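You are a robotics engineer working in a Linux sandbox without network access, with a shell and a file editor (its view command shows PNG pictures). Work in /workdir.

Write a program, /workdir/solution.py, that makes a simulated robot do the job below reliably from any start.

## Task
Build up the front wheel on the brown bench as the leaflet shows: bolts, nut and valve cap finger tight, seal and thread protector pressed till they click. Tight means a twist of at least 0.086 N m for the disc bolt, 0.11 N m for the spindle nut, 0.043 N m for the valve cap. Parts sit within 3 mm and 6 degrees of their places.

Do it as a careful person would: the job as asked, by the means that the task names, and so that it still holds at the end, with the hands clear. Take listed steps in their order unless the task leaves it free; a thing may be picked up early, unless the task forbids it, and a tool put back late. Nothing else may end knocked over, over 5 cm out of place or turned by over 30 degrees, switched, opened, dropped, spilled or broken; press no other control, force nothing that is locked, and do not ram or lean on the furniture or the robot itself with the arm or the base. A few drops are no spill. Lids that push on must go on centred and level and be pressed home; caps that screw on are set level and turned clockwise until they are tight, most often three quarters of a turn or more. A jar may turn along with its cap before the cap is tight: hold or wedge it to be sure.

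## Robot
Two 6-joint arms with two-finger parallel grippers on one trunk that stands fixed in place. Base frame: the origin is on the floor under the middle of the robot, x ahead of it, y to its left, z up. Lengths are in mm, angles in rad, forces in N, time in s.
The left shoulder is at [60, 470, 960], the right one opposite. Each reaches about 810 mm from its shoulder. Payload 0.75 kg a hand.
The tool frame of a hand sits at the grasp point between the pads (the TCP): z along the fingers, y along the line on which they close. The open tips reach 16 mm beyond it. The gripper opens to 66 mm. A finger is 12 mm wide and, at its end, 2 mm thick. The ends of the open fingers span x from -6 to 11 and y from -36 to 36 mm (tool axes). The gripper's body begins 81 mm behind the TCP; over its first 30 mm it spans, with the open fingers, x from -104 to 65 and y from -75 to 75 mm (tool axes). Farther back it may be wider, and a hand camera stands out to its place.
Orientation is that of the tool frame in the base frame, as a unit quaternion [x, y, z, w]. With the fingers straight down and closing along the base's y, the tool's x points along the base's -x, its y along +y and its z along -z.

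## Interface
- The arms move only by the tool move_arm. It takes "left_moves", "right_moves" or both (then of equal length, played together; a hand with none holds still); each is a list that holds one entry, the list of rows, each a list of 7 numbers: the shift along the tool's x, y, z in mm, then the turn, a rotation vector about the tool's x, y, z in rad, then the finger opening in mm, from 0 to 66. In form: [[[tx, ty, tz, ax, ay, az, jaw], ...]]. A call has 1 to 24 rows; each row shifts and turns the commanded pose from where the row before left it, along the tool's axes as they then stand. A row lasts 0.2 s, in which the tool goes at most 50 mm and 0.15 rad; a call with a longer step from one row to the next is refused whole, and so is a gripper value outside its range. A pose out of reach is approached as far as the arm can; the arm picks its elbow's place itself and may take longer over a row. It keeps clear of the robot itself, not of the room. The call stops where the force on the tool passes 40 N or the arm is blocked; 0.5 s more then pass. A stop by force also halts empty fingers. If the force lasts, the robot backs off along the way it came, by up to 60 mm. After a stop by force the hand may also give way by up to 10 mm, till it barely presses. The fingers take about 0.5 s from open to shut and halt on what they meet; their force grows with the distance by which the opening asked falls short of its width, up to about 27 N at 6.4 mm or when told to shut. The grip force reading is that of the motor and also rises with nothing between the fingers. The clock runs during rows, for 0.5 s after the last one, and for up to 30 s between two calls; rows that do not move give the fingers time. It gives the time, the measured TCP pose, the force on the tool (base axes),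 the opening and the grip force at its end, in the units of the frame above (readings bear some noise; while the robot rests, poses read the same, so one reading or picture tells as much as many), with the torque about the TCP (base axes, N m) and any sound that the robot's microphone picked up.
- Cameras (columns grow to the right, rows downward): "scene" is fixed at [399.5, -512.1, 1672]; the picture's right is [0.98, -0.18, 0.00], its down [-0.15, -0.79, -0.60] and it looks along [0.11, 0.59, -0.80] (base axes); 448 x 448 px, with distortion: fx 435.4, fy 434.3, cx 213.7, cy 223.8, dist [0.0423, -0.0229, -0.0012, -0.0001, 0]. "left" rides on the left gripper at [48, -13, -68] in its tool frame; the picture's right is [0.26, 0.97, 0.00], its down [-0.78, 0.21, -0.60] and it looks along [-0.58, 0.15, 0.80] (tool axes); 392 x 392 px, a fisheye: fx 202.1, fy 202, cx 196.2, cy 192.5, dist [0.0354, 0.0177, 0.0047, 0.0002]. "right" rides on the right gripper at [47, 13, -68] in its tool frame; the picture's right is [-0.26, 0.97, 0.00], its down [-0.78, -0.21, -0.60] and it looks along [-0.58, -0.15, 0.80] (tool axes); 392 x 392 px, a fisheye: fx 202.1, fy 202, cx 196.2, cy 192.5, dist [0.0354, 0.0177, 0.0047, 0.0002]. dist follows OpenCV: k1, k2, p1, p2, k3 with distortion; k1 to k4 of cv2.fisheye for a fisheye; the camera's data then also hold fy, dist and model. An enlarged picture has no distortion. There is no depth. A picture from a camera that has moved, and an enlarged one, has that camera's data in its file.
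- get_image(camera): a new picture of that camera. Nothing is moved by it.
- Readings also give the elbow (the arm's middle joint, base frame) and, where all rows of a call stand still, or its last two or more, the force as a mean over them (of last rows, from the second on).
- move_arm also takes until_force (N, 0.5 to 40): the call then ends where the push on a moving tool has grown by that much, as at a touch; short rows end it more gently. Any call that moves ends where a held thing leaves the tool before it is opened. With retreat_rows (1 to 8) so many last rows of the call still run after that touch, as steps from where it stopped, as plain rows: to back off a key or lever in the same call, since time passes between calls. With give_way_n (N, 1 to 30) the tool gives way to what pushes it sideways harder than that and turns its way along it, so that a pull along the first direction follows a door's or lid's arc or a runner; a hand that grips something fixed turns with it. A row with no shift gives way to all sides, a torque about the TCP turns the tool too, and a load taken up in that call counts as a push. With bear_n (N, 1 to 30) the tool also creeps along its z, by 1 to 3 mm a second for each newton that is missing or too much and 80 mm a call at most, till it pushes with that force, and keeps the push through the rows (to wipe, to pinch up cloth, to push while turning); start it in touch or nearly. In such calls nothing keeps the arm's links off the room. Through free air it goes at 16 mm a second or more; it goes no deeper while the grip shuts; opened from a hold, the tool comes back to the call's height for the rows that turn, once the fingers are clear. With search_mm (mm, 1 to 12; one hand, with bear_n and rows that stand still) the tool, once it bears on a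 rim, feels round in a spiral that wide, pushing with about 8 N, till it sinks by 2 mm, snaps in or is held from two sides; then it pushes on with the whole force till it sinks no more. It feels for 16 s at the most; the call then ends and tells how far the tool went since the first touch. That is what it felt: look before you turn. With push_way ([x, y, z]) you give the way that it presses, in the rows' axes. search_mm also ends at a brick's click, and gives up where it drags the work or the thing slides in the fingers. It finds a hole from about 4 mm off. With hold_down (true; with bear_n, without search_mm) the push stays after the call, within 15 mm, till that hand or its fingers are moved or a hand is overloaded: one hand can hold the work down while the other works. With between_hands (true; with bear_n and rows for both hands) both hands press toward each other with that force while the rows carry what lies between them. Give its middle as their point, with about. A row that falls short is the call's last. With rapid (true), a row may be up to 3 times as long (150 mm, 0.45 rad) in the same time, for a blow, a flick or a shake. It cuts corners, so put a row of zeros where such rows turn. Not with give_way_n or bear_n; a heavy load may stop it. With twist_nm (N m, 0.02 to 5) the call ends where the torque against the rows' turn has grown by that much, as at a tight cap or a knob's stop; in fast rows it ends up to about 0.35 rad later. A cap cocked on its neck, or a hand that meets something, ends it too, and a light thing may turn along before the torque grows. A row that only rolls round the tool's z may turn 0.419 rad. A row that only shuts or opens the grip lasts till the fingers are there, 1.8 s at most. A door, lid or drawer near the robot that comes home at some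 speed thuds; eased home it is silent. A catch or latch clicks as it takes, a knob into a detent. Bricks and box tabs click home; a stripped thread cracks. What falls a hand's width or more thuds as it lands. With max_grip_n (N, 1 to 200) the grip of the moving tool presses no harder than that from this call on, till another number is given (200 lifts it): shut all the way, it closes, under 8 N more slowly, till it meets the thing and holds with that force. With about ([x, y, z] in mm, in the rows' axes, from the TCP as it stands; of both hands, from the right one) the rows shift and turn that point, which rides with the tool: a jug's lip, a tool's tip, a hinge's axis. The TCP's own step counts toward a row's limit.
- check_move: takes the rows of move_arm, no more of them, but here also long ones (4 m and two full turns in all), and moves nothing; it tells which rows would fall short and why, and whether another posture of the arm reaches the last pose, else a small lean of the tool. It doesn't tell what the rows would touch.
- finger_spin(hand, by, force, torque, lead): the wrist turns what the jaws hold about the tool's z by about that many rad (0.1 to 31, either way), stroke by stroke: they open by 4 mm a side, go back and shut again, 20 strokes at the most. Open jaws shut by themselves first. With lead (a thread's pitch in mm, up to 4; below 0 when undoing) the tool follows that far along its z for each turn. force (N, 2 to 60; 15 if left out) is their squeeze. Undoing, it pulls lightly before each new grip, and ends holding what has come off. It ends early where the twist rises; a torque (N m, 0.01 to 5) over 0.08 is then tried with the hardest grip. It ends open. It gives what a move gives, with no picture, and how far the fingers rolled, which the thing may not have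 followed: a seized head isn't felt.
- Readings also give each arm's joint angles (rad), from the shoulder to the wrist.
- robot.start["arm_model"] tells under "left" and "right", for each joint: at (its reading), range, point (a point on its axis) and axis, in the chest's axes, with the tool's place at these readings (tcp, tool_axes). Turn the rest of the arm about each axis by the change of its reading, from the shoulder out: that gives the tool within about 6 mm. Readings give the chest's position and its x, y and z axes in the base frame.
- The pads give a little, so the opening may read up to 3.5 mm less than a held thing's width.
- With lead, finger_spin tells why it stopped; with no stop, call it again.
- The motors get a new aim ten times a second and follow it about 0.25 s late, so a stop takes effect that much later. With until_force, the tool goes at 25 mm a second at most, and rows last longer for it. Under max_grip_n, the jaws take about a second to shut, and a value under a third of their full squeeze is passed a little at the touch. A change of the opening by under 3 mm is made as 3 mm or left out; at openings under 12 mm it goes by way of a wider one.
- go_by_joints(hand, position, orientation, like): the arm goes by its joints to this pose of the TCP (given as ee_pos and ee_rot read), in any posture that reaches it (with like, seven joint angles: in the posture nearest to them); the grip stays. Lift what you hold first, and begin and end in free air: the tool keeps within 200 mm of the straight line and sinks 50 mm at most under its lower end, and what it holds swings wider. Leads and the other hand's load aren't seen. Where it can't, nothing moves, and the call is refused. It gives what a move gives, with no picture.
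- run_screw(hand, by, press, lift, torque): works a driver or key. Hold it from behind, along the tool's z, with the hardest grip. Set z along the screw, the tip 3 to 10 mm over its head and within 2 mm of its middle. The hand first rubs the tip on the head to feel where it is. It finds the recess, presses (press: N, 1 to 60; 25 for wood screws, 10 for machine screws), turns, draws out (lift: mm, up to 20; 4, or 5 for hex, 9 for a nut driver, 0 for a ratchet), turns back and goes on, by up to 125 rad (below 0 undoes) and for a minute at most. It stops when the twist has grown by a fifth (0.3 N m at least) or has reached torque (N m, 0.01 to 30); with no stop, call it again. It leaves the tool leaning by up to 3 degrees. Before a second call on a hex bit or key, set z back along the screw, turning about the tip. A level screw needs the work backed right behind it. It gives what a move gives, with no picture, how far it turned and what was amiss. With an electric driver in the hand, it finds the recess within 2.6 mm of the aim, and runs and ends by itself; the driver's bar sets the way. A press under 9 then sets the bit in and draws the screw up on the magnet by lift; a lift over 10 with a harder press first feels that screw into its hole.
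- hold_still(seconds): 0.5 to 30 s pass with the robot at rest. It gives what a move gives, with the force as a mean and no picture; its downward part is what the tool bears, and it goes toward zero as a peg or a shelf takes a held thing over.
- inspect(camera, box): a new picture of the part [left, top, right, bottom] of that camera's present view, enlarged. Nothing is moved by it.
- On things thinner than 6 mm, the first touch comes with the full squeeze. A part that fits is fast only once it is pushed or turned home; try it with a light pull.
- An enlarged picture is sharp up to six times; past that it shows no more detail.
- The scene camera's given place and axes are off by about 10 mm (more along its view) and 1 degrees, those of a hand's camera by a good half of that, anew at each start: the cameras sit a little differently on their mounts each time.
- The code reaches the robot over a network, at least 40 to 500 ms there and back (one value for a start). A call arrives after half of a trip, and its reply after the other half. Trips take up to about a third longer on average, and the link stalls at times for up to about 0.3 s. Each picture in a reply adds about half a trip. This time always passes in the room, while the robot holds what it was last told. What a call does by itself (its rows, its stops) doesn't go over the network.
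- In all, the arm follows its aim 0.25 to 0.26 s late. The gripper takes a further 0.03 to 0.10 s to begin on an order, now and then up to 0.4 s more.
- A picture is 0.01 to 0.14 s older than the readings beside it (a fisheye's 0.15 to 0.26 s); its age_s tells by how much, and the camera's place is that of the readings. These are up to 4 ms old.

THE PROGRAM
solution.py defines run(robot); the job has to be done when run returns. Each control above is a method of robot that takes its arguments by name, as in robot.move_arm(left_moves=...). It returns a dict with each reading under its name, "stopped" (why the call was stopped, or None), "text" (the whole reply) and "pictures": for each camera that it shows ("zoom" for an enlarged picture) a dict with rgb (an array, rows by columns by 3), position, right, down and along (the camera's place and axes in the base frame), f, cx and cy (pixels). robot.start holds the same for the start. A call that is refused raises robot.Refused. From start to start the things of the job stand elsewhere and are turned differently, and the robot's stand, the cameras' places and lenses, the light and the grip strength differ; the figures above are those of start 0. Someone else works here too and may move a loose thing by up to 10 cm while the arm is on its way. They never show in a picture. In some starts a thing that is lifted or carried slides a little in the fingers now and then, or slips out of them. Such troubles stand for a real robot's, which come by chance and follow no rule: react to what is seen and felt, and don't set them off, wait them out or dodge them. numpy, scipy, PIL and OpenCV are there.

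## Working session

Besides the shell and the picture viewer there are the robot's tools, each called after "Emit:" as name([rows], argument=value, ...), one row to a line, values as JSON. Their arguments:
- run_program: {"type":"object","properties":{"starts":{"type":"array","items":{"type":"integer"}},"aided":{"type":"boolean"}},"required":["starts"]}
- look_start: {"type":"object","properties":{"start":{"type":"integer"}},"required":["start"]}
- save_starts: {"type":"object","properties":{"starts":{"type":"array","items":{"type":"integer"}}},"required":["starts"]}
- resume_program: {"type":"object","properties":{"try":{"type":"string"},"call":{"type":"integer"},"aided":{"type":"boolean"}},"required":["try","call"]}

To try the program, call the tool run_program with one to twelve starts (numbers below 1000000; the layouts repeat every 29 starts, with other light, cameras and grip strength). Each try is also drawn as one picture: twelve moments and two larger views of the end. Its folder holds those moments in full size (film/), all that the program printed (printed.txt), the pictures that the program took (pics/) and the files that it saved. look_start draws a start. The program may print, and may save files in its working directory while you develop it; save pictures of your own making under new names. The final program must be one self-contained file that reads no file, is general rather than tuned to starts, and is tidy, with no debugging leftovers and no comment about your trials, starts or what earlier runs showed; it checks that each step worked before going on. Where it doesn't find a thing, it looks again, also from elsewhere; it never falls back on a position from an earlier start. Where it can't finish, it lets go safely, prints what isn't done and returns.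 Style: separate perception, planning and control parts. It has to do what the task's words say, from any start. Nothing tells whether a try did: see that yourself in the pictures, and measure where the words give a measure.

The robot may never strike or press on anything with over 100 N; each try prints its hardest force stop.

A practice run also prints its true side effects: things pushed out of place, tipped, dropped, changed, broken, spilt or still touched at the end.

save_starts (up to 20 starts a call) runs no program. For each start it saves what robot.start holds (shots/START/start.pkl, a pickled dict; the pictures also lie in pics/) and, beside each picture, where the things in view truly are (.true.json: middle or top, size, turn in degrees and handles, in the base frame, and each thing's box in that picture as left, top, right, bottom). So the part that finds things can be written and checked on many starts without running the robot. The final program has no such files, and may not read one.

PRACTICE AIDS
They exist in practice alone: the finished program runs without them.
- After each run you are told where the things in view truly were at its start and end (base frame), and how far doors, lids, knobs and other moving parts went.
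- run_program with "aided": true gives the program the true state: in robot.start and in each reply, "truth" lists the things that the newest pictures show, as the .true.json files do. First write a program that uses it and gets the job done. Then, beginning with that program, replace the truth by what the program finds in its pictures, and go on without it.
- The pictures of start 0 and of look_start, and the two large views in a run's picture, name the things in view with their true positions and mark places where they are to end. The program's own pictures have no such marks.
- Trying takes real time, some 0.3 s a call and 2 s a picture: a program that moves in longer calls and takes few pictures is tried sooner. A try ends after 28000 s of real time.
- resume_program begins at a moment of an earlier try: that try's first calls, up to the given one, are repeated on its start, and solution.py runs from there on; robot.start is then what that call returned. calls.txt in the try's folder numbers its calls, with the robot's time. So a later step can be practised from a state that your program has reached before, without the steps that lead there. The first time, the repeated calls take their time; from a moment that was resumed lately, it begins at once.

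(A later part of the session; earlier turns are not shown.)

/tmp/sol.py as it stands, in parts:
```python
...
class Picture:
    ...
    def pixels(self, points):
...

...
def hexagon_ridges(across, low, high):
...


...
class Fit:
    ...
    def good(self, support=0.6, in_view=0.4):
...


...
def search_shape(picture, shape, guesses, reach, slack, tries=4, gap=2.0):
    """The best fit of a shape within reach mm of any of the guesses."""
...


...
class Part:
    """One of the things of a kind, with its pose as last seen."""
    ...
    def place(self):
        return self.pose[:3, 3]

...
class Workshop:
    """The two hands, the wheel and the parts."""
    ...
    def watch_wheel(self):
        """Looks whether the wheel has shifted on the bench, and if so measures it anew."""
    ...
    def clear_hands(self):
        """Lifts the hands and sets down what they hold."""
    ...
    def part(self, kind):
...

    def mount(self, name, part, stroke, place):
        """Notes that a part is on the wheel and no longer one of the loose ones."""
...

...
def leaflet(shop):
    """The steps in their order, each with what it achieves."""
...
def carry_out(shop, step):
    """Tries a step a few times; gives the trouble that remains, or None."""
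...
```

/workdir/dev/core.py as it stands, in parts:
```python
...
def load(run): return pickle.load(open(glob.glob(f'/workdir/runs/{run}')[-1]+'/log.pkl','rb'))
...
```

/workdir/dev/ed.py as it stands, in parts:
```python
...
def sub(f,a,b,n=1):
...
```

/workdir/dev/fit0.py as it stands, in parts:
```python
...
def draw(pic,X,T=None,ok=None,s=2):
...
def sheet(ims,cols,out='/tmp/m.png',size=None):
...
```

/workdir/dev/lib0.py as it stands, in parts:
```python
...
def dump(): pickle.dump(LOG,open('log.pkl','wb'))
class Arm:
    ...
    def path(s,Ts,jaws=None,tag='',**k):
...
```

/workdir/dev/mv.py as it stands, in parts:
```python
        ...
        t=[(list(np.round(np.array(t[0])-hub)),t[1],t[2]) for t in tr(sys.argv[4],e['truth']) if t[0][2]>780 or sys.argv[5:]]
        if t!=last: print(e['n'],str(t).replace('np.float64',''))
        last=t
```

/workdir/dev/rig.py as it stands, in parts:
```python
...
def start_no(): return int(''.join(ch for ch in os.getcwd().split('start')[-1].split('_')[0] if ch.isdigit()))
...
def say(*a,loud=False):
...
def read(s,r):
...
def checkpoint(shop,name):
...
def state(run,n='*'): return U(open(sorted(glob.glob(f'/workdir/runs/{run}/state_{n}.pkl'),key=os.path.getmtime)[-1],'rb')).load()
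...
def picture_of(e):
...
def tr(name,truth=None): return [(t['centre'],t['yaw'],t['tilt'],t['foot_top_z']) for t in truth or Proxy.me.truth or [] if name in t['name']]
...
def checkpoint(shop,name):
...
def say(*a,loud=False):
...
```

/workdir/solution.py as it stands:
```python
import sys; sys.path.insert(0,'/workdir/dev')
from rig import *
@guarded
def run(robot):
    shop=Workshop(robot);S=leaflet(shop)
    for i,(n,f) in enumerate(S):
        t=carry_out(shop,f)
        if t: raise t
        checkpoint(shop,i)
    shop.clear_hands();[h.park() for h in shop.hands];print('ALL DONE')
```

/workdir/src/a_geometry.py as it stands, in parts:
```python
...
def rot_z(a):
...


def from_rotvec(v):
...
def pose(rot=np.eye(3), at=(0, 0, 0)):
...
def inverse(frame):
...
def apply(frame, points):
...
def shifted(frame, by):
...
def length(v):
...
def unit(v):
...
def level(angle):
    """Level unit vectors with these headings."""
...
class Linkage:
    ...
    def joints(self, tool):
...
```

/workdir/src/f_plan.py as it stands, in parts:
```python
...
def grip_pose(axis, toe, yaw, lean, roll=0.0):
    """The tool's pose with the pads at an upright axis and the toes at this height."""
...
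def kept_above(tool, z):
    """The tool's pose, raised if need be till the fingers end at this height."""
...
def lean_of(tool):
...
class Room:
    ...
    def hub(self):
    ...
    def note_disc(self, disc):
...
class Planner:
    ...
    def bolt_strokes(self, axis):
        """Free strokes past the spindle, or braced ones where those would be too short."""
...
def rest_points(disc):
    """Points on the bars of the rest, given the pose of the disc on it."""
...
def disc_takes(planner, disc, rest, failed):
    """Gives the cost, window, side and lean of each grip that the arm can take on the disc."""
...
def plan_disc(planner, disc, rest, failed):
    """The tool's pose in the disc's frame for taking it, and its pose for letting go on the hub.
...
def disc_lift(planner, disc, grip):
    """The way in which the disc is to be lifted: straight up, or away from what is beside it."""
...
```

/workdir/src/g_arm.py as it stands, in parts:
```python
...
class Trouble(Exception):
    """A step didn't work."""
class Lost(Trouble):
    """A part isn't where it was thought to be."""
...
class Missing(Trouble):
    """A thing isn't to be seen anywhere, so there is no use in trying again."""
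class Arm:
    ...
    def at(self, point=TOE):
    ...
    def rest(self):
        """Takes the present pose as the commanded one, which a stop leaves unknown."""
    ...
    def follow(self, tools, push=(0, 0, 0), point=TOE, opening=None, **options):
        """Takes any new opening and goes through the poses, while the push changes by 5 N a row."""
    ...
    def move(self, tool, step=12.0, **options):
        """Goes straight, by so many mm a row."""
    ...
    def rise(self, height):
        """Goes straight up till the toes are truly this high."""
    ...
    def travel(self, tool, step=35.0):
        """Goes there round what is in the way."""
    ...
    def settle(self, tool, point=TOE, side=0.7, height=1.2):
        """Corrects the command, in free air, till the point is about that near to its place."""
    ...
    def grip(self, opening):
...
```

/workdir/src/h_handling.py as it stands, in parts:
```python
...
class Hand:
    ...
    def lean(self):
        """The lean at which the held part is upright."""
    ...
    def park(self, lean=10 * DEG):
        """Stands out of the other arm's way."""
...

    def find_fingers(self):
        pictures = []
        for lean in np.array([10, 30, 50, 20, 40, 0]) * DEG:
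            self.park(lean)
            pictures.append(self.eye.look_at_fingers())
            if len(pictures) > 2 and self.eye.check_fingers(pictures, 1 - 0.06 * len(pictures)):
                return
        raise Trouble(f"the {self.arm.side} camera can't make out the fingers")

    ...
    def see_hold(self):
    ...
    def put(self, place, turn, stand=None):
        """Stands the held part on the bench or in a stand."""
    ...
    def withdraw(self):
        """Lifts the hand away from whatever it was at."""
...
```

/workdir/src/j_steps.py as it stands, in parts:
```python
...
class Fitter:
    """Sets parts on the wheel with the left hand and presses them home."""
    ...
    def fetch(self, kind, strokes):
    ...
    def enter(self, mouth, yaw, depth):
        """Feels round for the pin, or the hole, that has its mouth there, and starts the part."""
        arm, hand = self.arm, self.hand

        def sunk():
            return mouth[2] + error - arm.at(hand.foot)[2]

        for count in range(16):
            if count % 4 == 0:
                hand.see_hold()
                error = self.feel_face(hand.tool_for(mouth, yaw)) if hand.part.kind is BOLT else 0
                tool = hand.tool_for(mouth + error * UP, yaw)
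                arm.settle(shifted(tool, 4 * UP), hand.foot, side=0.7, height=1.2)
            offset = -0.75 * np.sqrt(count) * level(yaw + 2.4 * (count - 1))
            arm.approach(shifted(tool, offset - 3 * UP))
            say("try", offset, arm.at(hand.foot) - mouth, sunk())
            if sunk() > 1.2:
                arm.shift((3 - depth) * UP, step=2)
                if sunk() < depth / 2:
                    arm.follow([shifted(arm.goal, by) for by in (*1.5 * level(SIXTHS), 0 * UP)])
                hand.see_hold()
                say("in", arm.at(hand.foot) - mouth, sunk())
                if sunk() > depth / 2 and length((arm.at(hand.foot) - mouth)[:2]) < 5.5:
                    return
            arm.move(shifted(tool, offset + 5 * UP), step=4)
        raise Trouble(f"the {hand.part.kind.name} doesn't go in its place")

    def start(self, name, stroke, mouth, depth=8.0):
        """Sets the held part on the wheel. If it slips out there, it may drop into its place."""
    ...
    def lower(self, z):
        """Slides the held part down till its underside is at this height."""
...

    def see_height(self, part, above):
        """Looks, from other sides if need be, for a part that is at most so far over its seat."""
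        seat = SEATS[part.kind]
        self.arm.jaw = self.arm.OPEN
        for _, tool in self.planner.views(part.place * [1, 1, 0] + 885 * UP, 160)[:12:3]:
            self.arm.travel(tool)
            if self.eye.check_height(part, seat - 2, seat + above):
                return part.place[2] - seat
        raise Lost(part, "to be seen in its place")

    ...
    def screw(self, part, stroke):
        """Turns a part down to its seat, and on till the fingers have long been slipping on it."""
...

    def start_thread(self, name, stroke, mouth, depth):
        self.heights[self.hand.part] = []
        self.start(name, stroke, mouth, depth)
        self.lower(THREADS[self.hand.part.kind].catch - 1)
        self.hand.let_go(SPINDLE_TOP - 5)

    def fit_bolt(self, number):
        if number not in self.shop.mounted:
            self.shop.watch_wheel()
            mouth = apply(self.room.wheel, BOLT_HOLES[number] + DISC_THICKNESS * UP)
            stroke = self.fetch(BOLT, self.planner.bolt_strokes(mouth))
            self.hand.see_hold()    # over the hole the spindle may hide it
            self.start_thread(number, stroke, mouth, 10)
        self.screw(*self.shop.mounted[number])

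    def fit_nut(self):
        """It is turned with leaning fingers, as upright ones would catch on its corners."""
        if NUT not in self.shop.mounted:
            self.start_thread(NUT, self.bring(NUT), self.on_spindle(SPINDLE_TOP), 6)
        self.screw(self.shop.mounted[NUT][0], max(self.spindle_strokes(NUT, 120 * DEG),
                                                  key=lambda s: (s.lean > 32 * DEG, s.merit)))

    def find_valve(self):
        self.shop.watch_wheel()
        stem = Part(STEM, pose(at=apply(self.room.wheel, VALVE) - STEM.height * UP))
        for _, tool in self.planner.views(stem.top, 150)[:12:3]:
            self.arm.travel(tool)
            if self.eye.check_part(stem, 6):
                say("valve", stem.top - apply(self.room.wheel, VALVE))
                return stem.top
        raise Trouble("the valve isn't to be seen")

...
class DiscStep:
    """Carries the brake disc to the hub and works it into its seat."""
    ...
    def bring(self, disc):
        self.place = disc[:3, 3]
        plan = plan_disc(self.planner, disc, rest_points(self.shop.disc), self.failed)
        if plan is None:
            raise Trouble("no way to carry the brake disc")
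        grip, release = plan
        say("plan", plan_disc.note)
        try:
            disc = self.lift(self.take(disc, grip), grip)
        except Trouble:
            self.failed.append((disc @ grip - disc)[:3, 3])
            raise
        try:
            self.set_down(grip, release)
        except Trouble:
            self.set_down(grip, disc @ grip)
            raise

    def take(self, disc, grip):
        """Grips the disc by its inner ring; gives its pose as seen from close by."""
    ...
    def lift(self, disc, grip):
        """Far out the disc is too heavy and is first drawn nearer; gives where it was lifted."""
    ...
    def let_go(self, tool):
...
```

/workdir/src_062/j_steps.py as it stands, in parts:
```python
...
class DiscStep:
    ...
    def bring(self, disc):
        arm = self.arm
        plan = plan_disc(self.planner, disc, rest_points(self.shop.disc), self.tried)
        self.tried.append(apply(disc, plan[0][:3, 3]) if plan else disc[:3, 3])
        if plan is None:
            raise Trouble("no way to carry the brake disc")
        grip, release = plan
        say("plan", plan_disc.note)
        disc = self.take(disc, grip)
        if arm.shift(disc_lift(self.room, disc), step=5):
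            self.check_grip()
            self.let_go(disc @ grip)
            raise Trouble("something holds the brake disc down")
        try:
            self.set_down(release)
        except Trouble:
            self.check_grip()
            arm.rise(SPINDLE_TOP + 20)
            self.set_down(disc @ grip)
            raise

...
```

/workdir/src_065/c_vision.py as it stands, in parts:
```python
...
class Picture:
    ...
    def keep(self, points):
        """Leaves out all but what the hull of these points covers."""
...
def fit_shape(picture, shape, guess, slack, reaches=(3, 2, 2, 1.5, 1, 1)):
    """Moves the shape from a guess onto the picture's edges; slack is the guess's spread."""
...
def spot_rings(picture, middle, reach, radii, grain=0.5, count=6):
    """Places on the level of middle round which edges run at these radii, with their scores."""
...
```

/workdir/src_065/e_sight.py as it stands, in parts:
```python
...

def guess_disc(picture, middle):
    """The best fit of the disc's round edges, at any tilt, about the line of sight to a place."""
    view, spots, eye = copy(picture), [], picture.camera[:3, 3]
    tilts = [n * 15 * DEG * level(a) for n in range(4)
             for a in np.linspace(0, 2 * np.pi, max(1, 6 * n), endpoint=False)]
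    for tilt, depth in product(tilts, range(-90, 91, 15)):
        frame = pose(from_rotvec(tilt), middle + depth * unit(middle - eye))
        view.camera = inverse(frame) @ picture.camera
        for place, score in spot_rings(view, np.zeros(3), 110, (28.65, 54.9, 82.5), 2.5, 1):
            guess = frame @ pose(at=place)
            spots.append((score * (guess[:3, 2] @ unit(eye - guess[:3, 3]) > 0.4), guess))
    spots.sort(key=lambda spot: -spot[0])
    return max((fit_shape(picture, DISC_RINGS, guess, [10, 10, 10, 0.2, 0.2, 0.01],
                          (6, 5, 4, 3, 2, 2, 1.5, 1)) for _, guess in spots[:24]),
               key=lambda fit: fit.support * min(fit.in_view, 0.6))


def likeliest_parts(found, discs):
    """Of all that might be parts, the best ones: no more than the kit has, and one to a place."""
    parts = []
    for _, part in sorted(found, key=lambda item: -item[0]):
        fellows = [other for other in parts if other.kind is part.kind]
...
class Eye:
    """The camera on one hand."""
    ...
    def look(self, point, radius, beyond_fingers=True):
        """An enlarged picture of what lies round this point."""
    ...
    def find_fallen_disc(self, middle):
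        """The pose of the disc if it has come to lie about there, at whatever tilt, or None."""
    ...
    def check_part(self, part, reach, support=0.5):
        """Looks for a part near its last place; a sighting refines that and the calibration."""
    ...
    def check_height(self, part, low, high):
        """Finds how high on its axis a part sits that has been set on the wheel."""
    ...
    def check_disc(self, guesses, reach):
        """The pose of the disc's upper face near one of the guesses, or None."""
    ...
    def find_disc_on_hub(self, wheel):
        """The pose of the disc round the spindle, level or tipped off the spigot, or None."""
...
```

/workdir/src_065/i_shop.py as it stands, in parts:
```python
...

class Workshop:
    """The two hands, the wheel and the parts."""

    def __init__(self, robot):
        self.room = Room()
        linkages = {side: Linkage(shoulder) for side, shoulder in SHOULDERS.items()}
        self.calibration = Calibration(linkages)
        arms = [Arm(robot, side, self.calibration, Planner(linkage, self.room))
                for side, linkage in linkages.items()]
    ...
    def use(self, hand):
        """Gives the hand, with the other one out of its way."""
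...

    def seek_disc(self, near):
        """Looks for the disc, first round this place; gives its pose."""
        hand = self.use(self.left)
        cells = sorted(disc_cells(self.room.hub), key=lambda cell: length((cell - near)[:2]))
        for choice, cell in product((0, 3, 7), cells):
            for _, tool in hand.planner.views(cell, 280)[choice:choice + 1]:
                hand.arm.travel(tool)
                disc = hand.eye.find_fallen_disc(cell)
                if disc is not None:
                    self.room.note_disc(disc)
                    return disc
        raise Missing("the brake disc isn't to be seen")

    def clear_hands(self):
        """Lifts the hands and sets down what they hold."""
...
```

View /tmp/m.png

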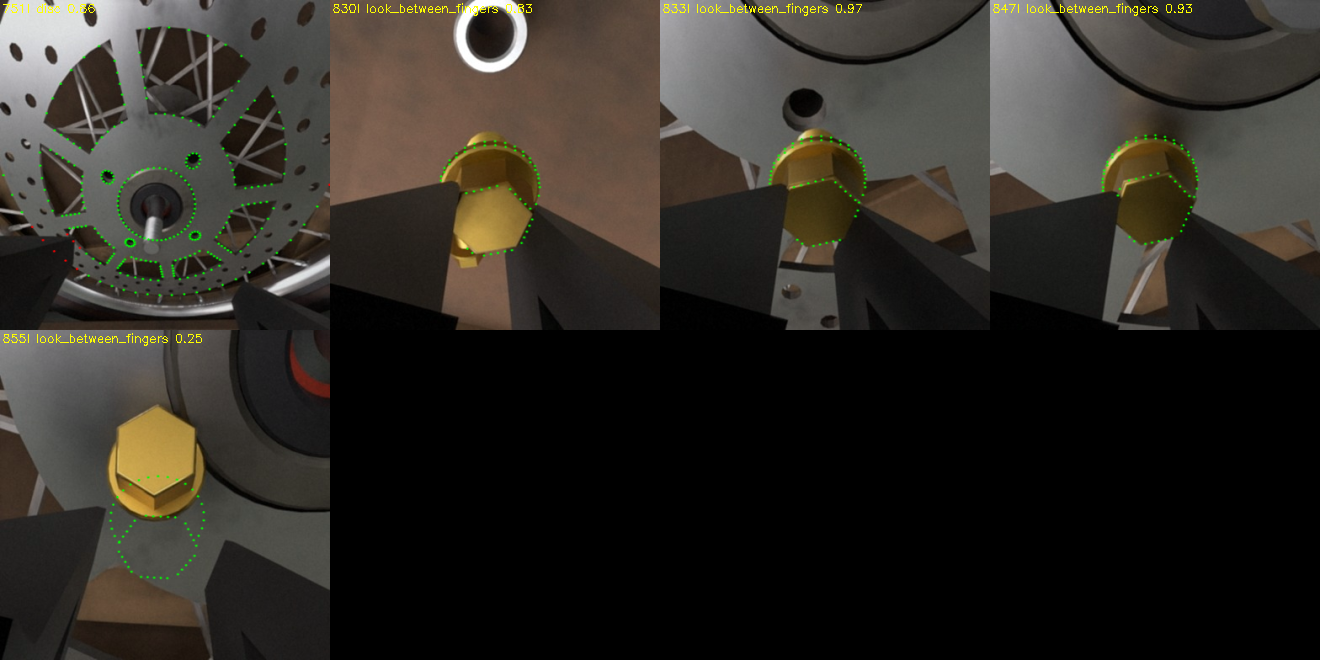

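```bash
cd /workdir/dev; python3 - <<'EOF'
from rig import *
np.set_printoptions(precision=1,suppress=True)
R=[]
for run in sorted(glob.glob('/workdir/runs/06[24]*')):
    run=os.path.basename(run);L=load(run)
    for i,e in enumerate(L):
        if e['kind']=='move' and 'start_thread/lower' in e['where'] and 'tool' in e:
            k=e['where'].split('fit_')[1].split('/')[0]
            p=next(x for x in L[i::-1] if x['kind']=='pic');m=next(x for x in L[i-1::-1] if x['kind']=='move' and 'tool' in x)
            n=next((x for x in L[i:] if x['kind']=='pic'),None)
            def near(p):
                T=[t for t in tr(k,p['truth']) if length(np.array(t[0])-apply(e['tool'],PAD))<22] if p and p['truth'] else []
                return (T[0][2],T[0][3][0]) if T else (np.nan,np.nan)
            R.append((['bolt','nut','cap'].index(k),lean_of(m['tool'])/DEG,(lean_of(e['goal'])-lean_of(m['tool']))/DEG,*near(p),*near(n),apply(e['tool'],PAD)[2]-apply(m['tool'],PAD)[2]))
R=np.array(R,float)
for k in range(3):
    r=R[R[:,0]==k];print(k,len(r),'dlean sd',r[:,2].std(),'true tilt',np.nanpercentile(r[:,3],[50,90,100]),'z',np.unique(r[:,4],return_counts=True),'after',np.nanpercentile(r[:,5],[50,90,100]),np.unique(r[:,6],return_counts=True))
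    print(r[np.argsort(-abs(r[:,2]))[:7],1:])
EOF
```

```text
0 78 dlean sd 2.083657117260426 true tilt [0. 0. 6.] z (array([862., 863., 865.]), array([76,  1,  1])) after [0. 0. 0.] (array([862.]), array([78]))
[[ 55.8  13.7   0.  862.    0.  862.    0.8]
 [ 28.9  -8.1   5.  862.    0.  862.   -0.5]
 [ 23.8   4.5   0.  862.    0.  862.    2.2]
 [  5.8   3.1   0.  862.    0.  862.    0. ]
 [  8.9   2.9   0.  863.    0.  862.   -0.9]
 [ 11.1   2.6   0.  862.    0.  862.    0.2]
 [  8.    2.5   0.  862.    0.  862.    0. ]]
1 19 dlean sd 2.0527662913503746 true tilt [0.  5.2 7. ] z (array([888., 902., 903., 904., 905., 906., 907.]), array([1, 4, 8, 2, 1, 1, 2])) after [0. 0. 0.] (array([894.,  nan]), array([18,  1]))
[[ 39.7   6.6   7.  902.    0.  894.  -10.1]
 [ 19.8   5.2   5.  903.    0.  894.  -10. ]
 [ 30.8   4.6   4.  904.    0.  894.  -11.5]
 [ 19.4   2.2   2.  903.    0.  894.   -9.1]
 [ 56.5  -1.4   6.  888.    nan   nan  -4.3]
 [ 44.9   1.4   1.  906.    0.  894.   -9.3]
 [  4.7   0.7   0.  903.    0.  894.   -9.3]]
2 15 dlean sd 0.40226742226348505 true tilt [0.  1.6 3. ] z (array([871., 872., 873., 874., 875.]), array([1, 1, 5, 5, 3])) after [0. 0. 0.] (array([871.]), array([15]))
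[[  5.3   0.9   1.  873.    0.  871.   -2.1]
 [  9.5   0.9   2.  874.    0.  871.   -2.9]
 [  9.9   0.9   1.  875.    0.  871.   -3.2]
 [  9.7   0.4   1.  874.    0.  871.   -2.7]
 [ 10.3  -0.4   1.  873.    0.  871.   -0.4]
 [  5.    0.4   0.  874.    0.  871.   -2.1]
 [  5.    0.3   0.  873.    0.  871.   -1.6]]
```

```bash
cd /workdir/dev; python3 - <<'EOF'
from ed import *
put('g_arm.py','''
    def wiggle(self, depth=0.0):
        """Makes a small circle, so much deeper, which works a held part into its hole."""
        self.follow([shifted(self.goal, by) for by in 1.5 * level(SIXTHS) - depth * UP] + [self.goal])
''',after='shift',cls='Arm')
sub('j_steps.py',"arm.follow([shifted(arm.goal, by) for by in (*1.5 * level(SIXTHS), 0 * UP)])","arm.wiggle()")
put('j_steps.py','''
    def start_thread(self, name, stroke, mouth, depth):
        kind = self.hand.part.kind
        self.heights[self.hand.part] = []
        self.start(name, stroke, mouth, depth)
        self.lower(THREADS[kind].catch - 1)
        if kind is BOLT:
            self.arm.wiggle(3)
        self.hand.let_go(SPINDLE_TOP - 5)
''',cls='Fitter')
put('j_steps.py','''
    def see_height(self, part, above):
        """Looks, from other sides if need be, for a part that is at most so far over its seat."""
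        seat = SEATS[part.kind]
        for eye in self.hand.views(part.place * [1, 1, 0] + 885 * UP, 160):
            if eye.check_height(part, seat - 2, seat + above):
                return part.place[2] - seat
        raise Lost(part, "to be seen in its place")
''',cls='Fitter')
put('h_handling.py','''
    def views(self, place, distance, count=4):
        """Gives the eye again and again, each time with another view of the place."""
        self.arm.jaw = self.arm.OPEN
        for _, tool in self.planner.views(place, distance)[:3 * count:3]:
            self.arm.travel(tool)
            yield self.eye
''',after='find_fingers',cls='Hand')
sub('j_steps.py','''        for _, tool in self.planner.views(stem.top, 150)[:12:3]:
            self.arm.travel(tool)
            if self.eye.check_part(stem, 6):''','''        for eye in self.hand.views(stem.top, 150):
            if eye.check_part(stem, 6):''')
sub('j_steps.py','''        self.arm.jaw = self.arm.OPEN
        for _, tool in self.planner.views(self.room.hub, 190)[:9:3]:
            self.arm.travel(tool)
            disc = self.eye.find_disc_on_hub(self.room.wheel)''','''        for eye in self.shop.left.views(self.room.hub, 190, 3):
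            disc = eye.find_disc_on_hub(self.room.wheel)''')
put('j_steps.py','''
    def stand_up(self, part, stroke):
        """Rights a bolt that has missed its thread and leans in its hole; tells if it did lean."""
        arm, thread = self.arm, THREADS[BOLT]
        heads = (eye.find_leaning_head(part) for eye in self.hand.views(part.top, 160))
        head = next((head for head in heads if head is not None), None)
        if head is None:
            return False
        arm.jaw, tool = 24, grip_pose(head, head[2] - 2, stroke.entry, stroke.lean)
        arm.travel(kept_above(tool, SPINDLE_TOP + 5))
        arm.settle(shifted(tool, 14 * UP), PAD, side=1.2, height=2)
        arm.move(tool, step=4)
        arm.grip(0)
        say("stand", arm.width, arm.at(PAD) - apply(tool, PAD))
        arm.move(grip_pose(part.place, FLANGE + thread.toe, stroke.entry, stroke.lean), step=2)
        for depth in (2, 4, 6):
            arm.wiggle(depth)
            say("  wiggle", arm.width, arm.at(PAD) - apply(arm.goal, PAD))
        arm.grip(24)
        arm.rise(SPINDLE_TOP)
        return True
''',after='start_thread',cls='Fitter')
put('j_steps.py','''
    def fit_bolt(self, number):
        if number not in self.shop.mounted:
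            self.shop.watch_wheel()
            mouth = apply(self.room.wheel, BOLT_HOLES[number] + DISC_THICKNESS * UP)
            stroke = self.fetch(BOLT, self.planner.bolt_strokes(mouth))
            self.hand.see_hold()    # over the hole the spindle may hide it
            self.start_thread(number, stroke, mouth, 10)
        try:
            self.screw(*self.shop.mounted[number])
        except Lost:
            if self.stand_up(*self.shop.mounted[number]):
                raise Trouble(f"the {BOLT.name} had missed its thread") from None
            raise
''',cls='Fitter')
put('e_sight.py','''
    def find_leaning_head(self, bolt):
        """The middle of the head of a bolt that leans with its foot in its hole, or None."""
        foot = bolt.place * [1, 1, 0] + (FLANGE - 1) * UP
        picture = self.look(foot + 15 * UP, 32)
        guesses = [pose(from_rotvec(tilt * DEG * level(way * DEG)) @ rot_z(turn * DEG), foot)
                   for tilt, way, turn in product((10, 20, 30), range(0, 360, 20), range(0, 60, 15))]
        fit = search_shape(picture, BOLT.shape + hexagon_ridges(12, 15.3, 24), guesses, 1.5,
                           [1, 1, 1, 0.1, 0.1, 0.1], tries=12)
        say("leaning", fit.pose[:3, 3] - foot, fit.pose[:3, 2], fit.support, fit.in_view)
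        head = apply(fit.pose, 19.5 * UP)
        return head if fit.good(0.65) else None
''',after='check_height',cls='Eye')
EOF
cat > /tmp/t.py <<'EOF'
import sys; sys.path.insert(0,'/workdir/dev')
from rig import *
core.say=lambda *a:print(*a)
np.set_printoptions(precision=2,suppress=True)
shop=state('065_start141');mouth=apply(shop.room.wheel,BOLT_HOLES[0]);print(mouth)
E=[e for e in load('065_start141') if e['kind']=='pic' and e['n']>850 and ('gauge' in e['where'] or 'watch' in e['where'])][:4]
ims=[]
for e in E:
    p=picture_of(e);eye=Eye.__new__(Eye);eye.look=lambda *a:p
    F=[];core.search_shape=lambda *a,**k:(F.append(_s(*a,**k)),F[-1])[1]
    import rig;_s=rig._ss
    t=time.time();print(e['n'],eye.find_leaning_head(Part(BOLT,pose(at=mouth))),time.time()-t)
    ims.append(cv2.resize(draw(p,[(BOLT.shape + hexagon_ridges(12, 15.3, 24),F[-1].pose)],1),(330,330)))
sheet(ims,4)
EOF
python3 /tmp/t.py
```

```text
[581.93 210.26 864.99]
leaning [-2.71  0.95 -0.12] [-0.46 -0.12  0.88] 0.4883720930232558 1.0
855 None 0.24302077293395996
leaning [-1.61  1.03  0.05] [-0.62 -0.05  0.78] 0.6578947368421053 1.0
874 [568.2  210.39 879.3 ] 0.1226189136505127
leaning [-1.68 -1.05  0.  ] [-0.6   0.05  0.8 ] 0.7831325301204819 1.0
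877 [568.52 210.15 879.55] 0.11550712585449219
leaning [-0.05  3.14  0.48] [-0.25 -0.28  0.93] 0.5753424657534246 1.0
880 None 0.11337828636169434
```

View /tmp/m.png

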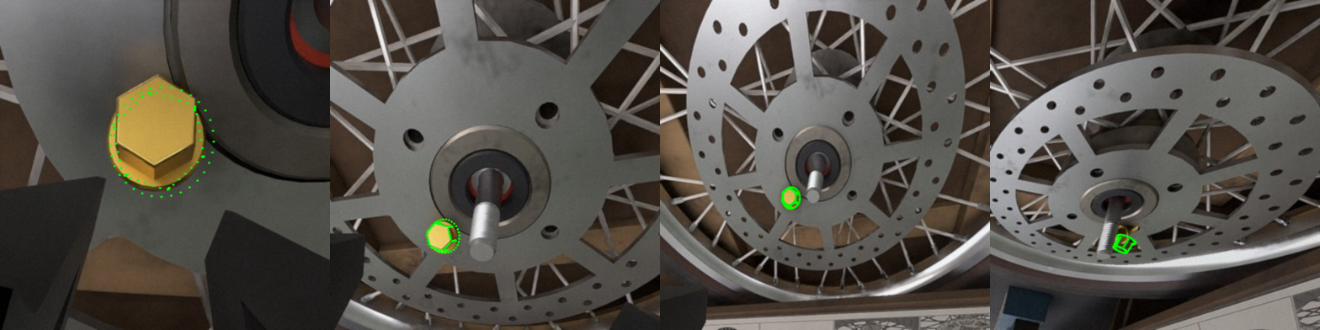

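```bash
cd /workdir/dev; python3 - <<'EOF'
from ed import *
sub('e_sight.py',"""                   for tilt, way, turn in product((10, 20, 30), range(0, 360, 20), range(0, 60, 15))]
        fit = search_shape(picture, BOLT.shape + hexagon_ridges(12, 15.3, 24), guesses, 1.5,
""","""                   for tilt, way, turn in product((12, 24, 36), range(0, 360, 15), range(0, 60, 12))]
        fit = search_shape(picture, BOLT.shape + hexagon_ridges(12, 15.3, 24), guesses, 3,
""")
EOF
python3 /tmp/t.py; python3 - <<'EOF'
from rig import *
np.set_printoptions(precision=2,suppress=True)
shop=state('065_start120');hub=shop.room.hub;print(hub)
for e in [e for e in load('065_start120') if e['kind']=='pic' and e['n'] in(705,711,720,726)]:
    p=picture_of(e)
    for m in (e['at'],hub+20*UP):
        t=time.time();f=guess_disc(p,m);print(e['n'],m-hub,f.pose[:3,3]-hub,f.pose[:3,2],'%.2f %.2f'%(f.support,f.in_view),round(time.time()-t,1))
EOF
```

```text
[581.93 210.26 864.99]
leaning [-0.72 -1.84 -1.39] [-0.61 -0.    0.79] 0.7777777777777778 1.0
855 [569.38 208.35 878.11] 0.8786089420318604
leaning [-1.31 -0.01  0.07] [-0.63 -0.    0.78] 0.7105263157894737 1.0
874 [568.3  210.18 879.19] 0.23842668533325195
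leaning [-2.02  2.33  0.2 ] [-0.6 -0.1  0.8] 0.8157894736842105 1.0
877 [568.31 210.62 879.75] 0.19031095504760742
leaning [ 0.26  3.06 -0.02] [-0.53  0.29  0.8 ] 0.6027397260273972 1.0
880 None 0.19043874740600586
[654.72 281.87 864.97]
705 [ 0.  0. 10.] [65.75 79.53 13.88] [0.22 0.23 0.95] 0.40 0.70 2.8
705 [ 0.  0. 20.] [ 9.76 22.4  32.  ] [0.29 0.49 0.82] 0.67 0.90 2.8
711 [-0.   0.   3.5] [108.25  53.53  -5.34] [-0.28  0.09  0.96] 0.37 0.69 2.9
711 [ 0.  0. 20.] [ 9.95 22.35 31.84] [0.29 0.49 0.82] 0.73 0.88 3.0
720 [70.   70.   -9.97] [ 57.15 115.91  29.41] [0.24 0.45 0.86] 0.46 1.00 2.7
720 [ 0.  0. 20.] [11.8  19.66 31.91] [0.27 0.5  0.82] 0.71 0.87 2.8
726 [ 70.   -60.    -9.97] [81.62 43.98 14.84] [0.06 0.   1.  ] 0.40 0.95 2.8
726 [ 0.  0. 20.] [54.86 64.54 25.29] [0.04 0.2  0.98] 0.44 0.85 2.9
```

```bash
cd /workdir/dev; sed -n '/^def fit_shape/,/^def edge_score/p' ../src/c_vision.py | head -48; python3 - <<'EOF'
from rig import *
np.set_printoptions(precision=2,suppress=True)
shop=state('065_start120');hub=shop.room.hub;C=hub+[10,22,32];N=unit(np.array([.29,.49,.82]))
D=pose(from_rotvec(unit(np.cross(UP,N))*np.arccos(N[2])),C);keep=[]
for e in [e for e in load('065_start120') if e['kind']=='pic' and e['n']>700]:
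    p=picture_of(e);eye=p.camera[:3,3];f=fit_shape(p,DISC_RINGS,D,[10,10,10,.2,.2,.01],(6,5,4,3,2,2,1.5,1));face=N@unit(eye-C)
    off=length(np.cross(unit(e['at']-eye),C-eye))
    if f.in_view>.5 and face>.4 and off<115:
        view,spots=copy(p),[];middle=e['at']
        tilts=[n*15*DEG*level(a) for n in range(4) for a in np.linspace(0,2*np.pi,max(1,6*n),endpoint=False)]
        for tilt,depth in product(tilts,range(-90,91,15)):
            frame=pose(from_rotvec(tilt),middle+depth*unit(middle-eye));view.camera=inverse(frame)@p.camera
            for place,score in spot_rings(view,np.zeros(3),110,(28.65,54.9,82.5),2.5,1):
                g=frame@pose(at=place);spots.append((score*(g[:3,2]@unit(eye-g[:3,3])>.4),g))
        spots.sort(key=lambda s:-s[0])
        near=[(i,round(s,2),round(np.arccos(g[:3,2]@N)/DEG),round(length(g[:3,3]-C))) for i,(s,g) in enumerate(spots) if length(np.cross(unit(g[:3,3]-eye),C-eye))<12]
        print(e['n'],'sup %.2f view %.2f face %.2f off %d'%(f.support,f.in_view,face,off),'top %.2f %.2f'%(spots[0][0],spots[24][0]),str(near[:3]).replace('np.float64',''));keep.append(e)
pickle.dump((keep,D),open('/tmp/d120.pkl','wb'))
EOF
```

```text
def fit_shape(picture, shape, guess, slack, reaches=(3, 2, 2, 1.5, 1, 1)):
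    """Moves the shape from a guess onto the picture's edges; slack is the guess's spread."""
    start = from_camera = inverse(picture.camera) @ guess
    prior = np.diag(1 / np.square(slack))
    for reach in reaches:
        points, pixels, normals = outline(picture, shape, from_camera)
        free = picture.sample(picture.free, pixels) > 0.5
        if free.sum() < 8:
            return Fit(guess, start, np.zeros((6, 6)), 0.0, 0.0)
        points, pixels, normals = points[free], pixels[free], normals[free]
        distance, weight = nearest_edges(picture, pixels, normals, reach)
        pull = np.stack([((picture.lens(apply(from_camera, points + 0.01 * axis)) - pixels)
                          * normals).sum(1) / 0.01 for axis in np.eye(3)], 1)
        slopes = np.hstack([pull, np.cross(points, pull)])
        step, drift = np.zeros(6), twist_between(start, from_camera)
        for _ in range(4):
            trust = weight / (1 + ((distance - slopes @ step) / (0.5 * reach)) ** 2) / reach ** 2
            information = slopes.T @ (slopes * trust[:, None])
            step = np.linalg.solve(information + prior,
                                   slopes.T @ (trust * distance) - prior @ drift)
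        from_camera = nudged(from_camera, step)
    found = picture.camera @ from_camera
    limit = max(0.9, 0.3 * picture.scale_at(found[:3, 3]))
    on_edge = (weight > 0.3) & (np.abs(distance - slopes @ step) < limit)
    return Fit(found, from_camera, information, on_edge.mean(), free.mean())


def edge_score(picture, shape, guess, gap=1.5):
705 sup 0.67 view 0.90 face 0.55 off 26 top 0.23 0.16 [(0, np.float32(0.23), 5, 13), (1, np.float32(0.23), 16, 167), (2, np.float32(0.21), 16, 189)]
711 sup 0.73 view 0.88 face 0.40 off 31 top 0.21 0.16 [(0, np.float32(0.21), 5, 105), (1, np.float32(0.2), 5, 127), (2, np.float32(0.19), 5, 18)]
720 sup 0.71 view 0.87 face 0.70 off 58 top 0.33 0.28 []
774 sup 0.64 view 0.87 face 0.47 off 55 top 0.31 0.25 [(57, np.float32(0.24), 5, 14), (188, np.float32(0.2), 5, 24), (261, np.float32(0.16), 79, 57)]
777 sup 0.68 view 1.00 face 0.60 off 93 top 0.32 0.30 []
783 sup 0.63 view 0.91 face 0.58 off 100 top 0.36 0.29 []
```

```bash
cd /workdir/dev; cat > /tmp/g.py <<'EOF'
import sys; sys.path.insert(0,'/workdir/dev')
from rig import *
np.set_printoptions(precision=2,suppress=True)
keep,D=pickle.load(open('/tmp/d120.pkl','rb'))
if not os.path.exists('/tmp/dold.pkl'):
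    old=[]
    for f in sorted(glob.glob('/workdir/runs/06[0-4]*/said.txt')):
        if 'fallen?' in open(f).read(): old+=[e for e in load(f.split('/')[-2]) if e['kind']=='pic' and 'find_fallen_disc' in e['where'] and 'check_disc' not in e['where']][:2]
    pickle.dump(old,open('/tmp/dold.pkl','wb'))
old=pickle.load(open('/tmp/dold.pkl','rb'))
def guess2(picture, middle):
    view, spots, eye = copy(picture), [], picture.camera[:3, 3]
    tilts = [n * 15 * DEG * level(a) for n in range(4) for a in np.linspace(0, 2 * np.pi, max(1, 6 * n), endpoint=False)]
    for tilt, depth in product(tilts, range(-90, 91, 15)):
        frame = pose(from_rotvec(tilt), middle + depth * unit(middle - eye))
        view.camera = inverse(frame) @ picture.camera
        for place, score in spot_rings(view, np.zeros(3), 110, (28.65, 54.9, 82.5), 2.5, 4):
            guess = frame @ pose(at=place)
            if guess[:3, 2] @ unit(eye - guess[:3, 3]) > 0.35: spots.append((score, guess))
    spots.sort(key=lambda spot: -spot[0])
    chosen=[]
    for _,g in spots:
        if sum(length(picture.pixels(g[:3,3])-picture.pixels(o[:3,3]))<0.04*picture.size for o in chosen)<3: chosen.append(g)
        if len(chosen)==120: break
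    F=[fit_shape(picture, DISC_RINGS, guess, [10, 10, 10, 0.2, 0.2, 0.01],(9,7,5,4,3,2,2,1.5,1)) for guess in chosen]
    i=np.argmax([fit.support * min(fit.in_view, 0.6) for fit in F]);return F[i],i
ims=[]
for e in (keep+old)[int(sys.argv[1])::2]:
    p=picture_of(e);t=time.time();f,i=guess2(p,e['at']);t=time.time()-t;g=guess_disc(p,e['at'])
    print(e['n'],f.pose[:3,3],'%.2f %.2f'%(f.support,f.in_view),i,round(t,1),'old %.2f'%g.support)
EOF
python3 /tmp/g.py 99; (python3 /tmp/g.py 0 > /tmp/a.txt & python3 /tmp/g.py 1 >/tmp/b.txt; wait); cat /tmp/a.txt /tmp/b.txt
```

```text
705 [664.57 304.34 896.78] 0.67 0.91 0 5.8 old 0.40
720 [666.51 301.54 896.89] 0.72 0.87 26 6.2 old 0.46
777 [653.87 434.77 880.47] 0.39 0.93 8 6.3 old 0.37
85 [606.97 604.22 760.01] 0.89 0.95 0 6.1 old 0.89
93 [422.73 623.35 759.9 ] 0.90 0.95 0 5.9 old 0.91
91 [547.04 686.07 760.58] 0.88 1.00 0 5.9 old 0.89
88 [478.21 580.13 760.47] 0.90 1.00 2 6.7 old 0.90
88 [440.08 703.16 761.06] 0.89 0.97 2 7.1 old 0.90
92 [372.15 680.05 761.22] 0.89 1.00 0 6.3 old 0.90
85 [628.02 640.34 760.12] 0.89 1.00 0 7.0 old 0.90
91 [485.3  545.38 760.65] 0.87 0.91 2 6.9 old 0.87
87 [523.58 622.84 760.12] 0.90 0.98 0 5.9 old 0.91
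89 [532.83 672.81 761.3 ] 0.88 1.00 0 6.6 old 0.88
86 [483.71 715.21 760.19] 0.91 1.00 0 7.0 old 0.91
782 [699.73 334.98 841.41] 0.43 0.97 12 7.2 old 0.42
609 [710.95 291.96 817.92] 0.46 0.96 10 6.5 old 0.46
711 [733.56 352.92 864.29] 0.39 0.74 27 5.4 old 0.37
774 [667.11 301.67 896.2 ] 0.65 0.87 22 6.1 old 0.44
783 [579.4  210.52 901.63] 0.41 1.00 22 6.3 old 0.40
131 [606.83 602.1  759.89] 0.88 0.92 0 5.5 old 0.88
132 [413.34 554.49 754.54] 0.91 1.00 0 5.3 old 0.93
131 [535.32 618.34 758.12] 0.91 1.00 0 6.4 old 0.91
127 [494.75 490.67 756.32] 0.93 1.00 1 6.4 old 0.93
126 [461.01 675.07 760.55] 0.90 1.00 0 6.1 old 0.90
130 [547.87 422.59 911.09] 0.43 0.91 113 7.0 old 0.43
127 [626.76 636.16 760.3 ] 0.90 1.00 0 6.8 old 0.90
133 [428.63 510.98 760.48] 0.89 0.73 24 6.0 old 0.36
125 [634.1  342.58 922.82] 0.48 0.81 12 6.9 old 0.49
127 [579.15 527.32 808.73] 0.86 0.91 2 6.5 old 0.89
124 [528.17 473.45 857.43] 0.83 1.00 0 6.7 old 0.85
785 [586.46 529.51 809.33] 0.89 0.91 2 6.4 old 0.89
612 [641.45 516.83 807.82] 0.81 0.96 0 6.7 old 0.82
```

```bash
cd /workdir/dev; python3 - <<'EOF'
from ed import *
put('e_sight.py','''
def guess_disc(picture, middle):
    """The best fit of the disc's round edges, at any tilt, about the line of sight to a place."""
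    view, spots, eye = copy(picture), [], picture.camera[:3, 3]
    tilts = [n * 15 * DEG * level(a) for n in range(4)
             for a in np.linspace(0, 2 * np.pi, max(1, 6 * n), endpoint=False)]
    for tilt, depth in product(tilts, range(-90, 91, 15)):
        frame = pose(from_rotvec(tilt), middle + depth * unit(middle - eye))
        view.camera = inverse(frame) @ picture.camera
        for place, score in spot_rings(view, np.zeros(3), 110, (28.65, 54.9, 82.5), 2.5, 4):
            guess = frame @ pose(at=place)
            spots.append((score * (guess[:3, 2] @ unit(eye - guess[:3, 3]) > 0.35), guess))
    fits, tried = [], np.empty((0, 2))
    for _, guess in sorted(spots, key=lambda spot: -spot[0]):
        pixel = picture.pixels(guess[:3, 3])
        if len(fits) < 60 and np.sum(length(tried - pixel) < 0.04 * picture.size) < 3:
            tried = np.vstack([tried, pixel])
            fits.append(fit_shape(picture, DISC_RINGS, guess, [10, 10, 10, 0.2, 0.2, 0.01],
                                  (9, 7, 5, 4, 3, 2, 2, 1.5, 1)))
    return max(fits, key=lambda fit: fit.support * min(fit.in_view, 0.6))
''')
put('i_shop.py','''
    def seek_disc(self, near):
        """Looks for the disc, first round this place; gives its pose."""
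        hand = self.use(self.left)
        cells = disc_cells(self.room.hub, near)
        for choice, cell in (*product((0, 3, 7), cells[:1]), *product((0, 3, 7), cells[1:])):
            for _, tool in hand.planner.views(cell, 280)[choice:choice + 1]:
                hand.arm.travel(tool)
                disc = hand.eye.find_fallen_disc(cell)
                if disc is not None:
                    self.room.note_disc(disc)
                    return disc
        raise Missing("the brake disc isn't to be seen")
''',cls='Workshop')
put('f_plan.py','''
def disc_cells(hub, near):
    """Places, on the wheel and beside it, round which a disc is sought that fell near this one."""
    spots = [(near - hub)[:2], *product((-190, -60, 70), range(-190, 461, 130))]
    return [np.r_[hub[:2] + spot, np.interp(np.hypot(*spot), [0, 130, 280, 300], [885, 855, 855, 785])]
            for spot in sorted(spots, key=lambda spot: length(spots[0] - spot))]
''')
EOF
python3 - <<'EOF'
from rig import *
import rig
np.set_printoptions(precision=2,suppress=True)
keep,D=pickle.load(open('/tmp/d120.pkl','rb'));shop=state('065_start120');core.search_shape=rig._ss
for h in shop.hands: h.planner.blocked=[]
for e in keep[:3]:
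    p=picture_of(e);eye=Eye.__new__(Eye);eye.look=lambda *a:p
    d=eye.check_disc([D@pose(rot_z(a*DEG)) for a in range(-45,45,3)],4);print(e['n'],None if d is None else d[:3,3])
    if d is not None: disc=d
shop.room.note_disc(disc)
print([(round(a,1),round(w/DEG),s,round(l/DEG)) for a,w,s,l in sorted(disc_takes(shop.left.planner,disc,rest_points(shop.disc),[]))[:8]])
plan=plan_disc(shop.left.planner,disc,rest_points(shop.disc),[]);print(plan_disc.note if plan else None)
t=disc@plan[0];print(t,shop.left.planner.linkage.joints(t),disc_lift(shop.left.planner,disc,plan[0]))
EOF
```

```text
705 [664.36 304.32 897.09]
711 [664.58 304.16 896.93]
720 [666.54 301.61 896.88]
[(np.float64(24.2), 112, -1, 45), (np.float64(24.3), 112, -1, 40), (np.float64(24.7), 112, -1, 35), (np.float64(26.3), 68, -1, 35), (np.float64(26.6), 68, -1, 40), (np.float64(26.7), 68, -1, 45), (np.float64(28.1), 68, -1, 30), (np.float64(28.2), 112, -1, 30)]
(112, -1, 45, 0, 3, 6, 24.2, 1.09)
[[ -0.88   0.04   0.48 666.08]
 [ -0.01   0.99  -0.11 337.54]
 [ -0.48  -0.1   -0.87 882.16]
 [  0.     0.     0.     1.  ]] [-0.21  0.69  1.21 -0.01  0.73 -0.19] [ 0.  0. 40.]
```

```bash
cd /workdir/dev; python3 - <<'EOF'
from ed import *
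sub('j_steps.py',"""            disc = self.lift(self.take(disc, grip), grip)
""","""            disc = self.take(disc, grip)
            if length((disc[:3, 3] - self.room.hub)[:2]) < 45:      # it leans on the spindle
                return self.let_go(release)
            disc = self.lift(disc, grip)
""")
EOF
cat > t66.py <<'EOF'
import sys; sys.path.insert(0,'/workdir/dev')
from rig import *
def revive(robot,run,n):
    shop=state(run);robot.n=n
    for h in shop.hands: h.planner.blocked=[]
    a=shop.left.arm;a.read(robot.hold_still(seconds=.5));a.jaw=a.width;a.rest();return shop
@guarded
def run(robot):
    st=start_no()
    if st==120:
        shop=revive(robot,'065_start120',688);step=DiscStep(shop);step.place=shop.left.arm.at();shop.room.posts.pop('disc')
        shop.clear_hands();t=carry_out(shop,step.fit)
    elif st==141:
        shop=revive(robot,'065_start141',862);f=Fitter(shop);mouth=apply(shop.room.wheel,BOLT_HOLES[0]+DISC_THICKNESS*UP)
        stroke=min(f.planner.bolt_strokes(mouth),key=lambda s:abs(s.lean-10*DEG));shop.mount(0,shop.part(BOLT),stroke,mouth-7.5*UP)
        shop.left.withdraw();f.stand_up(*shop.mounted[0]);say('H',f.see_height(shop.mounted[0][0],10));t=None
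    else:
        shop=Workshop(robot);S=leaflet(shop)
        for i in (0,1,14 if st==121 else 13):
            t=carry_out(shop,S[i][1])
            if t: raise t
            checkpoint(shop,i)
    print(t);shop.clear_hands();[h.park() for h in shop.hands];print('ALL DONE')
EOF
cp t66.py ../solution.py
```

```text
(no output)
```

Emit:
resume_program(try="065_start120", call=688)

```text
start 120: the program ran to its end; ended at 1091 s after 137 calls; force stops 0; side effects: none; picture: runs/066_start120/film.png
truly, at the start (base frame, mm): long distance tube middle [625.0, -74.0, 770.0], turned -89.0 degrees; ball bearing middle [501.0, -77.0, 746.0], turned 172.0 degrees; brake disc middle [444.0, 702.0, 758.0], turned -96.0 degrees; short collar middle [354.0, -145.0, 751.0], turned 23.0 degrees; spindle washer middle [433.0, -16.0, 755.0], turned -102.0 degrees; dust seal middle [406.0, -90.0, 744.0], turned -54.0 degrees; disc bolt middle [400.0, -150.0, 758.0], turned -90.0 degrees; disc bolt middle [440.0, -150.0, 758.0], turned -90.0 degrees; disc bolt middle [480.0, -150.0, 758.0], turned -90.0 degrees; disc bolt middle [520.0, -150.0, 758.0], turned -90.0 degrees; spindle nut middle [498.0, 15.0, 745.0], turned -80.0 degrees; thread protector middle [376.0, 518.0, 748.0], turned -105.0 degrees; valve cap middle [359.0, 165.0, 748.0], turned -78.0 degrees; washer peg middle [433.0, -16.0, 749.0], turned -102.0 degrees; bolt block middle [460.0, -150.0, 750.0], turned -90.0 degrees; red lead middle [429.0, -350.0, 743.0]
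truly, at the end (base frame, mm): long distance tube middle [655.0, 279.0, 820.0], turned -86.0 degrees; ball bearing middle [655.0, 280.0, 856.0], turned 180.0 degrees; brake disc middle [655.0, 280.0, 867.0], turned -180.0 degrees; short collar middle [354.0, -145.0, 751.0], turned 23.0 degrees; spindle washer middle [433.0, -16.0, 755.0], turned -102.0 degrees; dust seal middle [655.0, 280.0, 866.0], turned -1.0 degrees; disc bolt middle [400.0, -150.0, 758.0], turned -90.0 degrees; disc bolt middle [440.0, -150.0, 758.0], turned -90.0 degrees; disc bolt middle [480.0, -150.0, 758.0], turned -90.0 degrees; disc bolt middle [520.0, -150.0, 758.0], turned -90.0 degrees; spindle nut middle [498.0, 15.0, 745.0], turned -80.0 degrees; thread protector middle [376.0, 518.0, 748.0], turned -105.0 degrees; valve cap middle [359.0, 165.0, 748.0], turned -78.0 degrees; green lead middle [429.0, -449.0, 743.0]; red lead middle [429.0, -350.0, 743.0]; green plug middle [526.0, -472.0, 746.0], turned -90.0 degrees
None
ALL DONE
```

```bash
cd /workdir; ls runs | tail -3; cat runs/066_start120/said.txt | tr -s ' ' | cut -c1-140; head -5 solution.py
```

```text
065_start142
065_start144
066_start120
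[710 950s] fallen? [666.18 300.87 897.15] 34.03 0.49 0.95
[713 956s] fallen? [666.33 301.87 895.96] 34.17 0.53 0.92
[714 956s] plan (112, -1, 45, 0, 3, 6, 24.1, 1.09)
[729 978s] take [ 0.34 -1.05 -0.6 ]
[732 985s] >> carry_out/fit/bring/let_go/move stopped in row 1 (left hand): the held thing left the tool; the commanded pose i 
[733 986s] down 0.00 [-0.2 -2.55 3.73]
[739 996s] disc [-5.88 12.78 4.19 -5.65 -2.08 9.6 ]
[765 1025s] spindle [ 0.12 -0.15 0. ] 0.74 [-0.25 -0.98 0.37]
[765 1025s] disc [-0.11 -0.9 -0. 0.12 0.03 0.48]
[791 1053s] spindle [ 0.22 -0.1 0. ] 0.71 [ 0.24 -0.52 0.47]
[791 1053s] disc [ 0.35 -0.5 -0. 0.12 0.02 1.08]
[817 1081s] spindle [ 0.11 -0.16 0. ] 0.76 [-0.78 -0.1 0.46]
[817 1081s] disc [-0.57 -0.01 0. 0.16 0.04 0.26]
[825 1091s] end; cpu 12
import sys; sys.path.insert(0,'/workdir/dev')
from rig import *
def revive(robot,run,n):
    shop=state(run);robot.n=n
    for h in shop.hands: h.planner.blocked=[]
```

Emit:
resume_program(try="065_start141", call=862)

```text
start 141: the program ran to its end; ended at 1489 s after 32 calls; force stops 0; side effects: none; picture: runs/067_start141/film.png
truly, at the start (base frame, mm): long distance tube middle [487.0, -151.0, 770.0], turned -42.0 degrees; ball bearing middle [404.0, -135.0, 746.0], turned -88.0 degrees; brake disc middle [393.0, 670.0, 758.0], turned -81.0 degrees; short collar middle [584.0, -117.0, 751.0], turned 43.0 degrees; spindle washer middle [262.0, 4.0, 755.0], turned -96.0 degrees; dust seal middle [274.0, -103.0, 744.0], turned -53.0 degrees; disc bolt middle [351.0, -120.0, 749.0], turned 27.0 degrees; disc bolt middle [356.0, -193.0, 758.0], turned -87.0 degrees; disc bolt middle [396.0, -191.0, 758.0], turned -87.0 degrees; disc bolt middle [436.0, -189.0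, 758.0], turned -87.0 degrees; spindle nut middle [267.0, 134.0, 745.0], turned -128.0 degrees; thread protector middle [324.0, 507.0, 748.0], turned -100.0 degrees; valve cap middle [249.0, 71.0, 748.0], turned -95.0 degrees; bolt block middle [376.0, -192.0, 750.0], turned -87.0 degrees; washer peg middle [262.0, 4.0, 749.0], turned -96.0 degrees; bench wheel middle [555.0, 230.0, 826.0], turned -90.0 degrees
truly, at the end (base frame, mm): ball bearing middle [555.0, 230.0, 856.0], turned -58.0 degrees; brake disc middle [556.0, 229.0, 867.0], turned 180.0 degrees; short collar middle [331.0, -43.0, 751.0], turned 26.0 degrees; spindle washer middle [262.0, 4.0, 755.0], turned -96.0 degrees; dust seal middle [555.0, 230.0, 866.0], turned 28.0 degrees; disc bolt middle [351.0, -120.0, 749.0], turned 27.0 degrees; disc bolt middle [583.0, 202.0, 866.0], turned -42.0 degrees; disc bolt middle [396.0, -191.0, 758.0], turned -87.0 degrees; disc bolt middle [436.0, -189.0, 758.0], turned -87.0 degrees; spindle nut middle [267.0, 134.0, 745.0], turned -128.0 degrees; thread protector middle [324.0, 507.0, 748.0], turned -100.0 degrees; valve cap middle [249.0, 71.0, 748.0], turned -95.0 degrees; green lead middle [329.0, -499.0, 743.0]; green plug middle [426.0, -476.0, 746.0], turned -90.0 degrees; green plug middle [426.0, -522.0, 746.0], turned -90.0 degrees; red plug middle [426.0, -424.0, 746.0], turned -90.0 degrees
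None
ALL DONE
```

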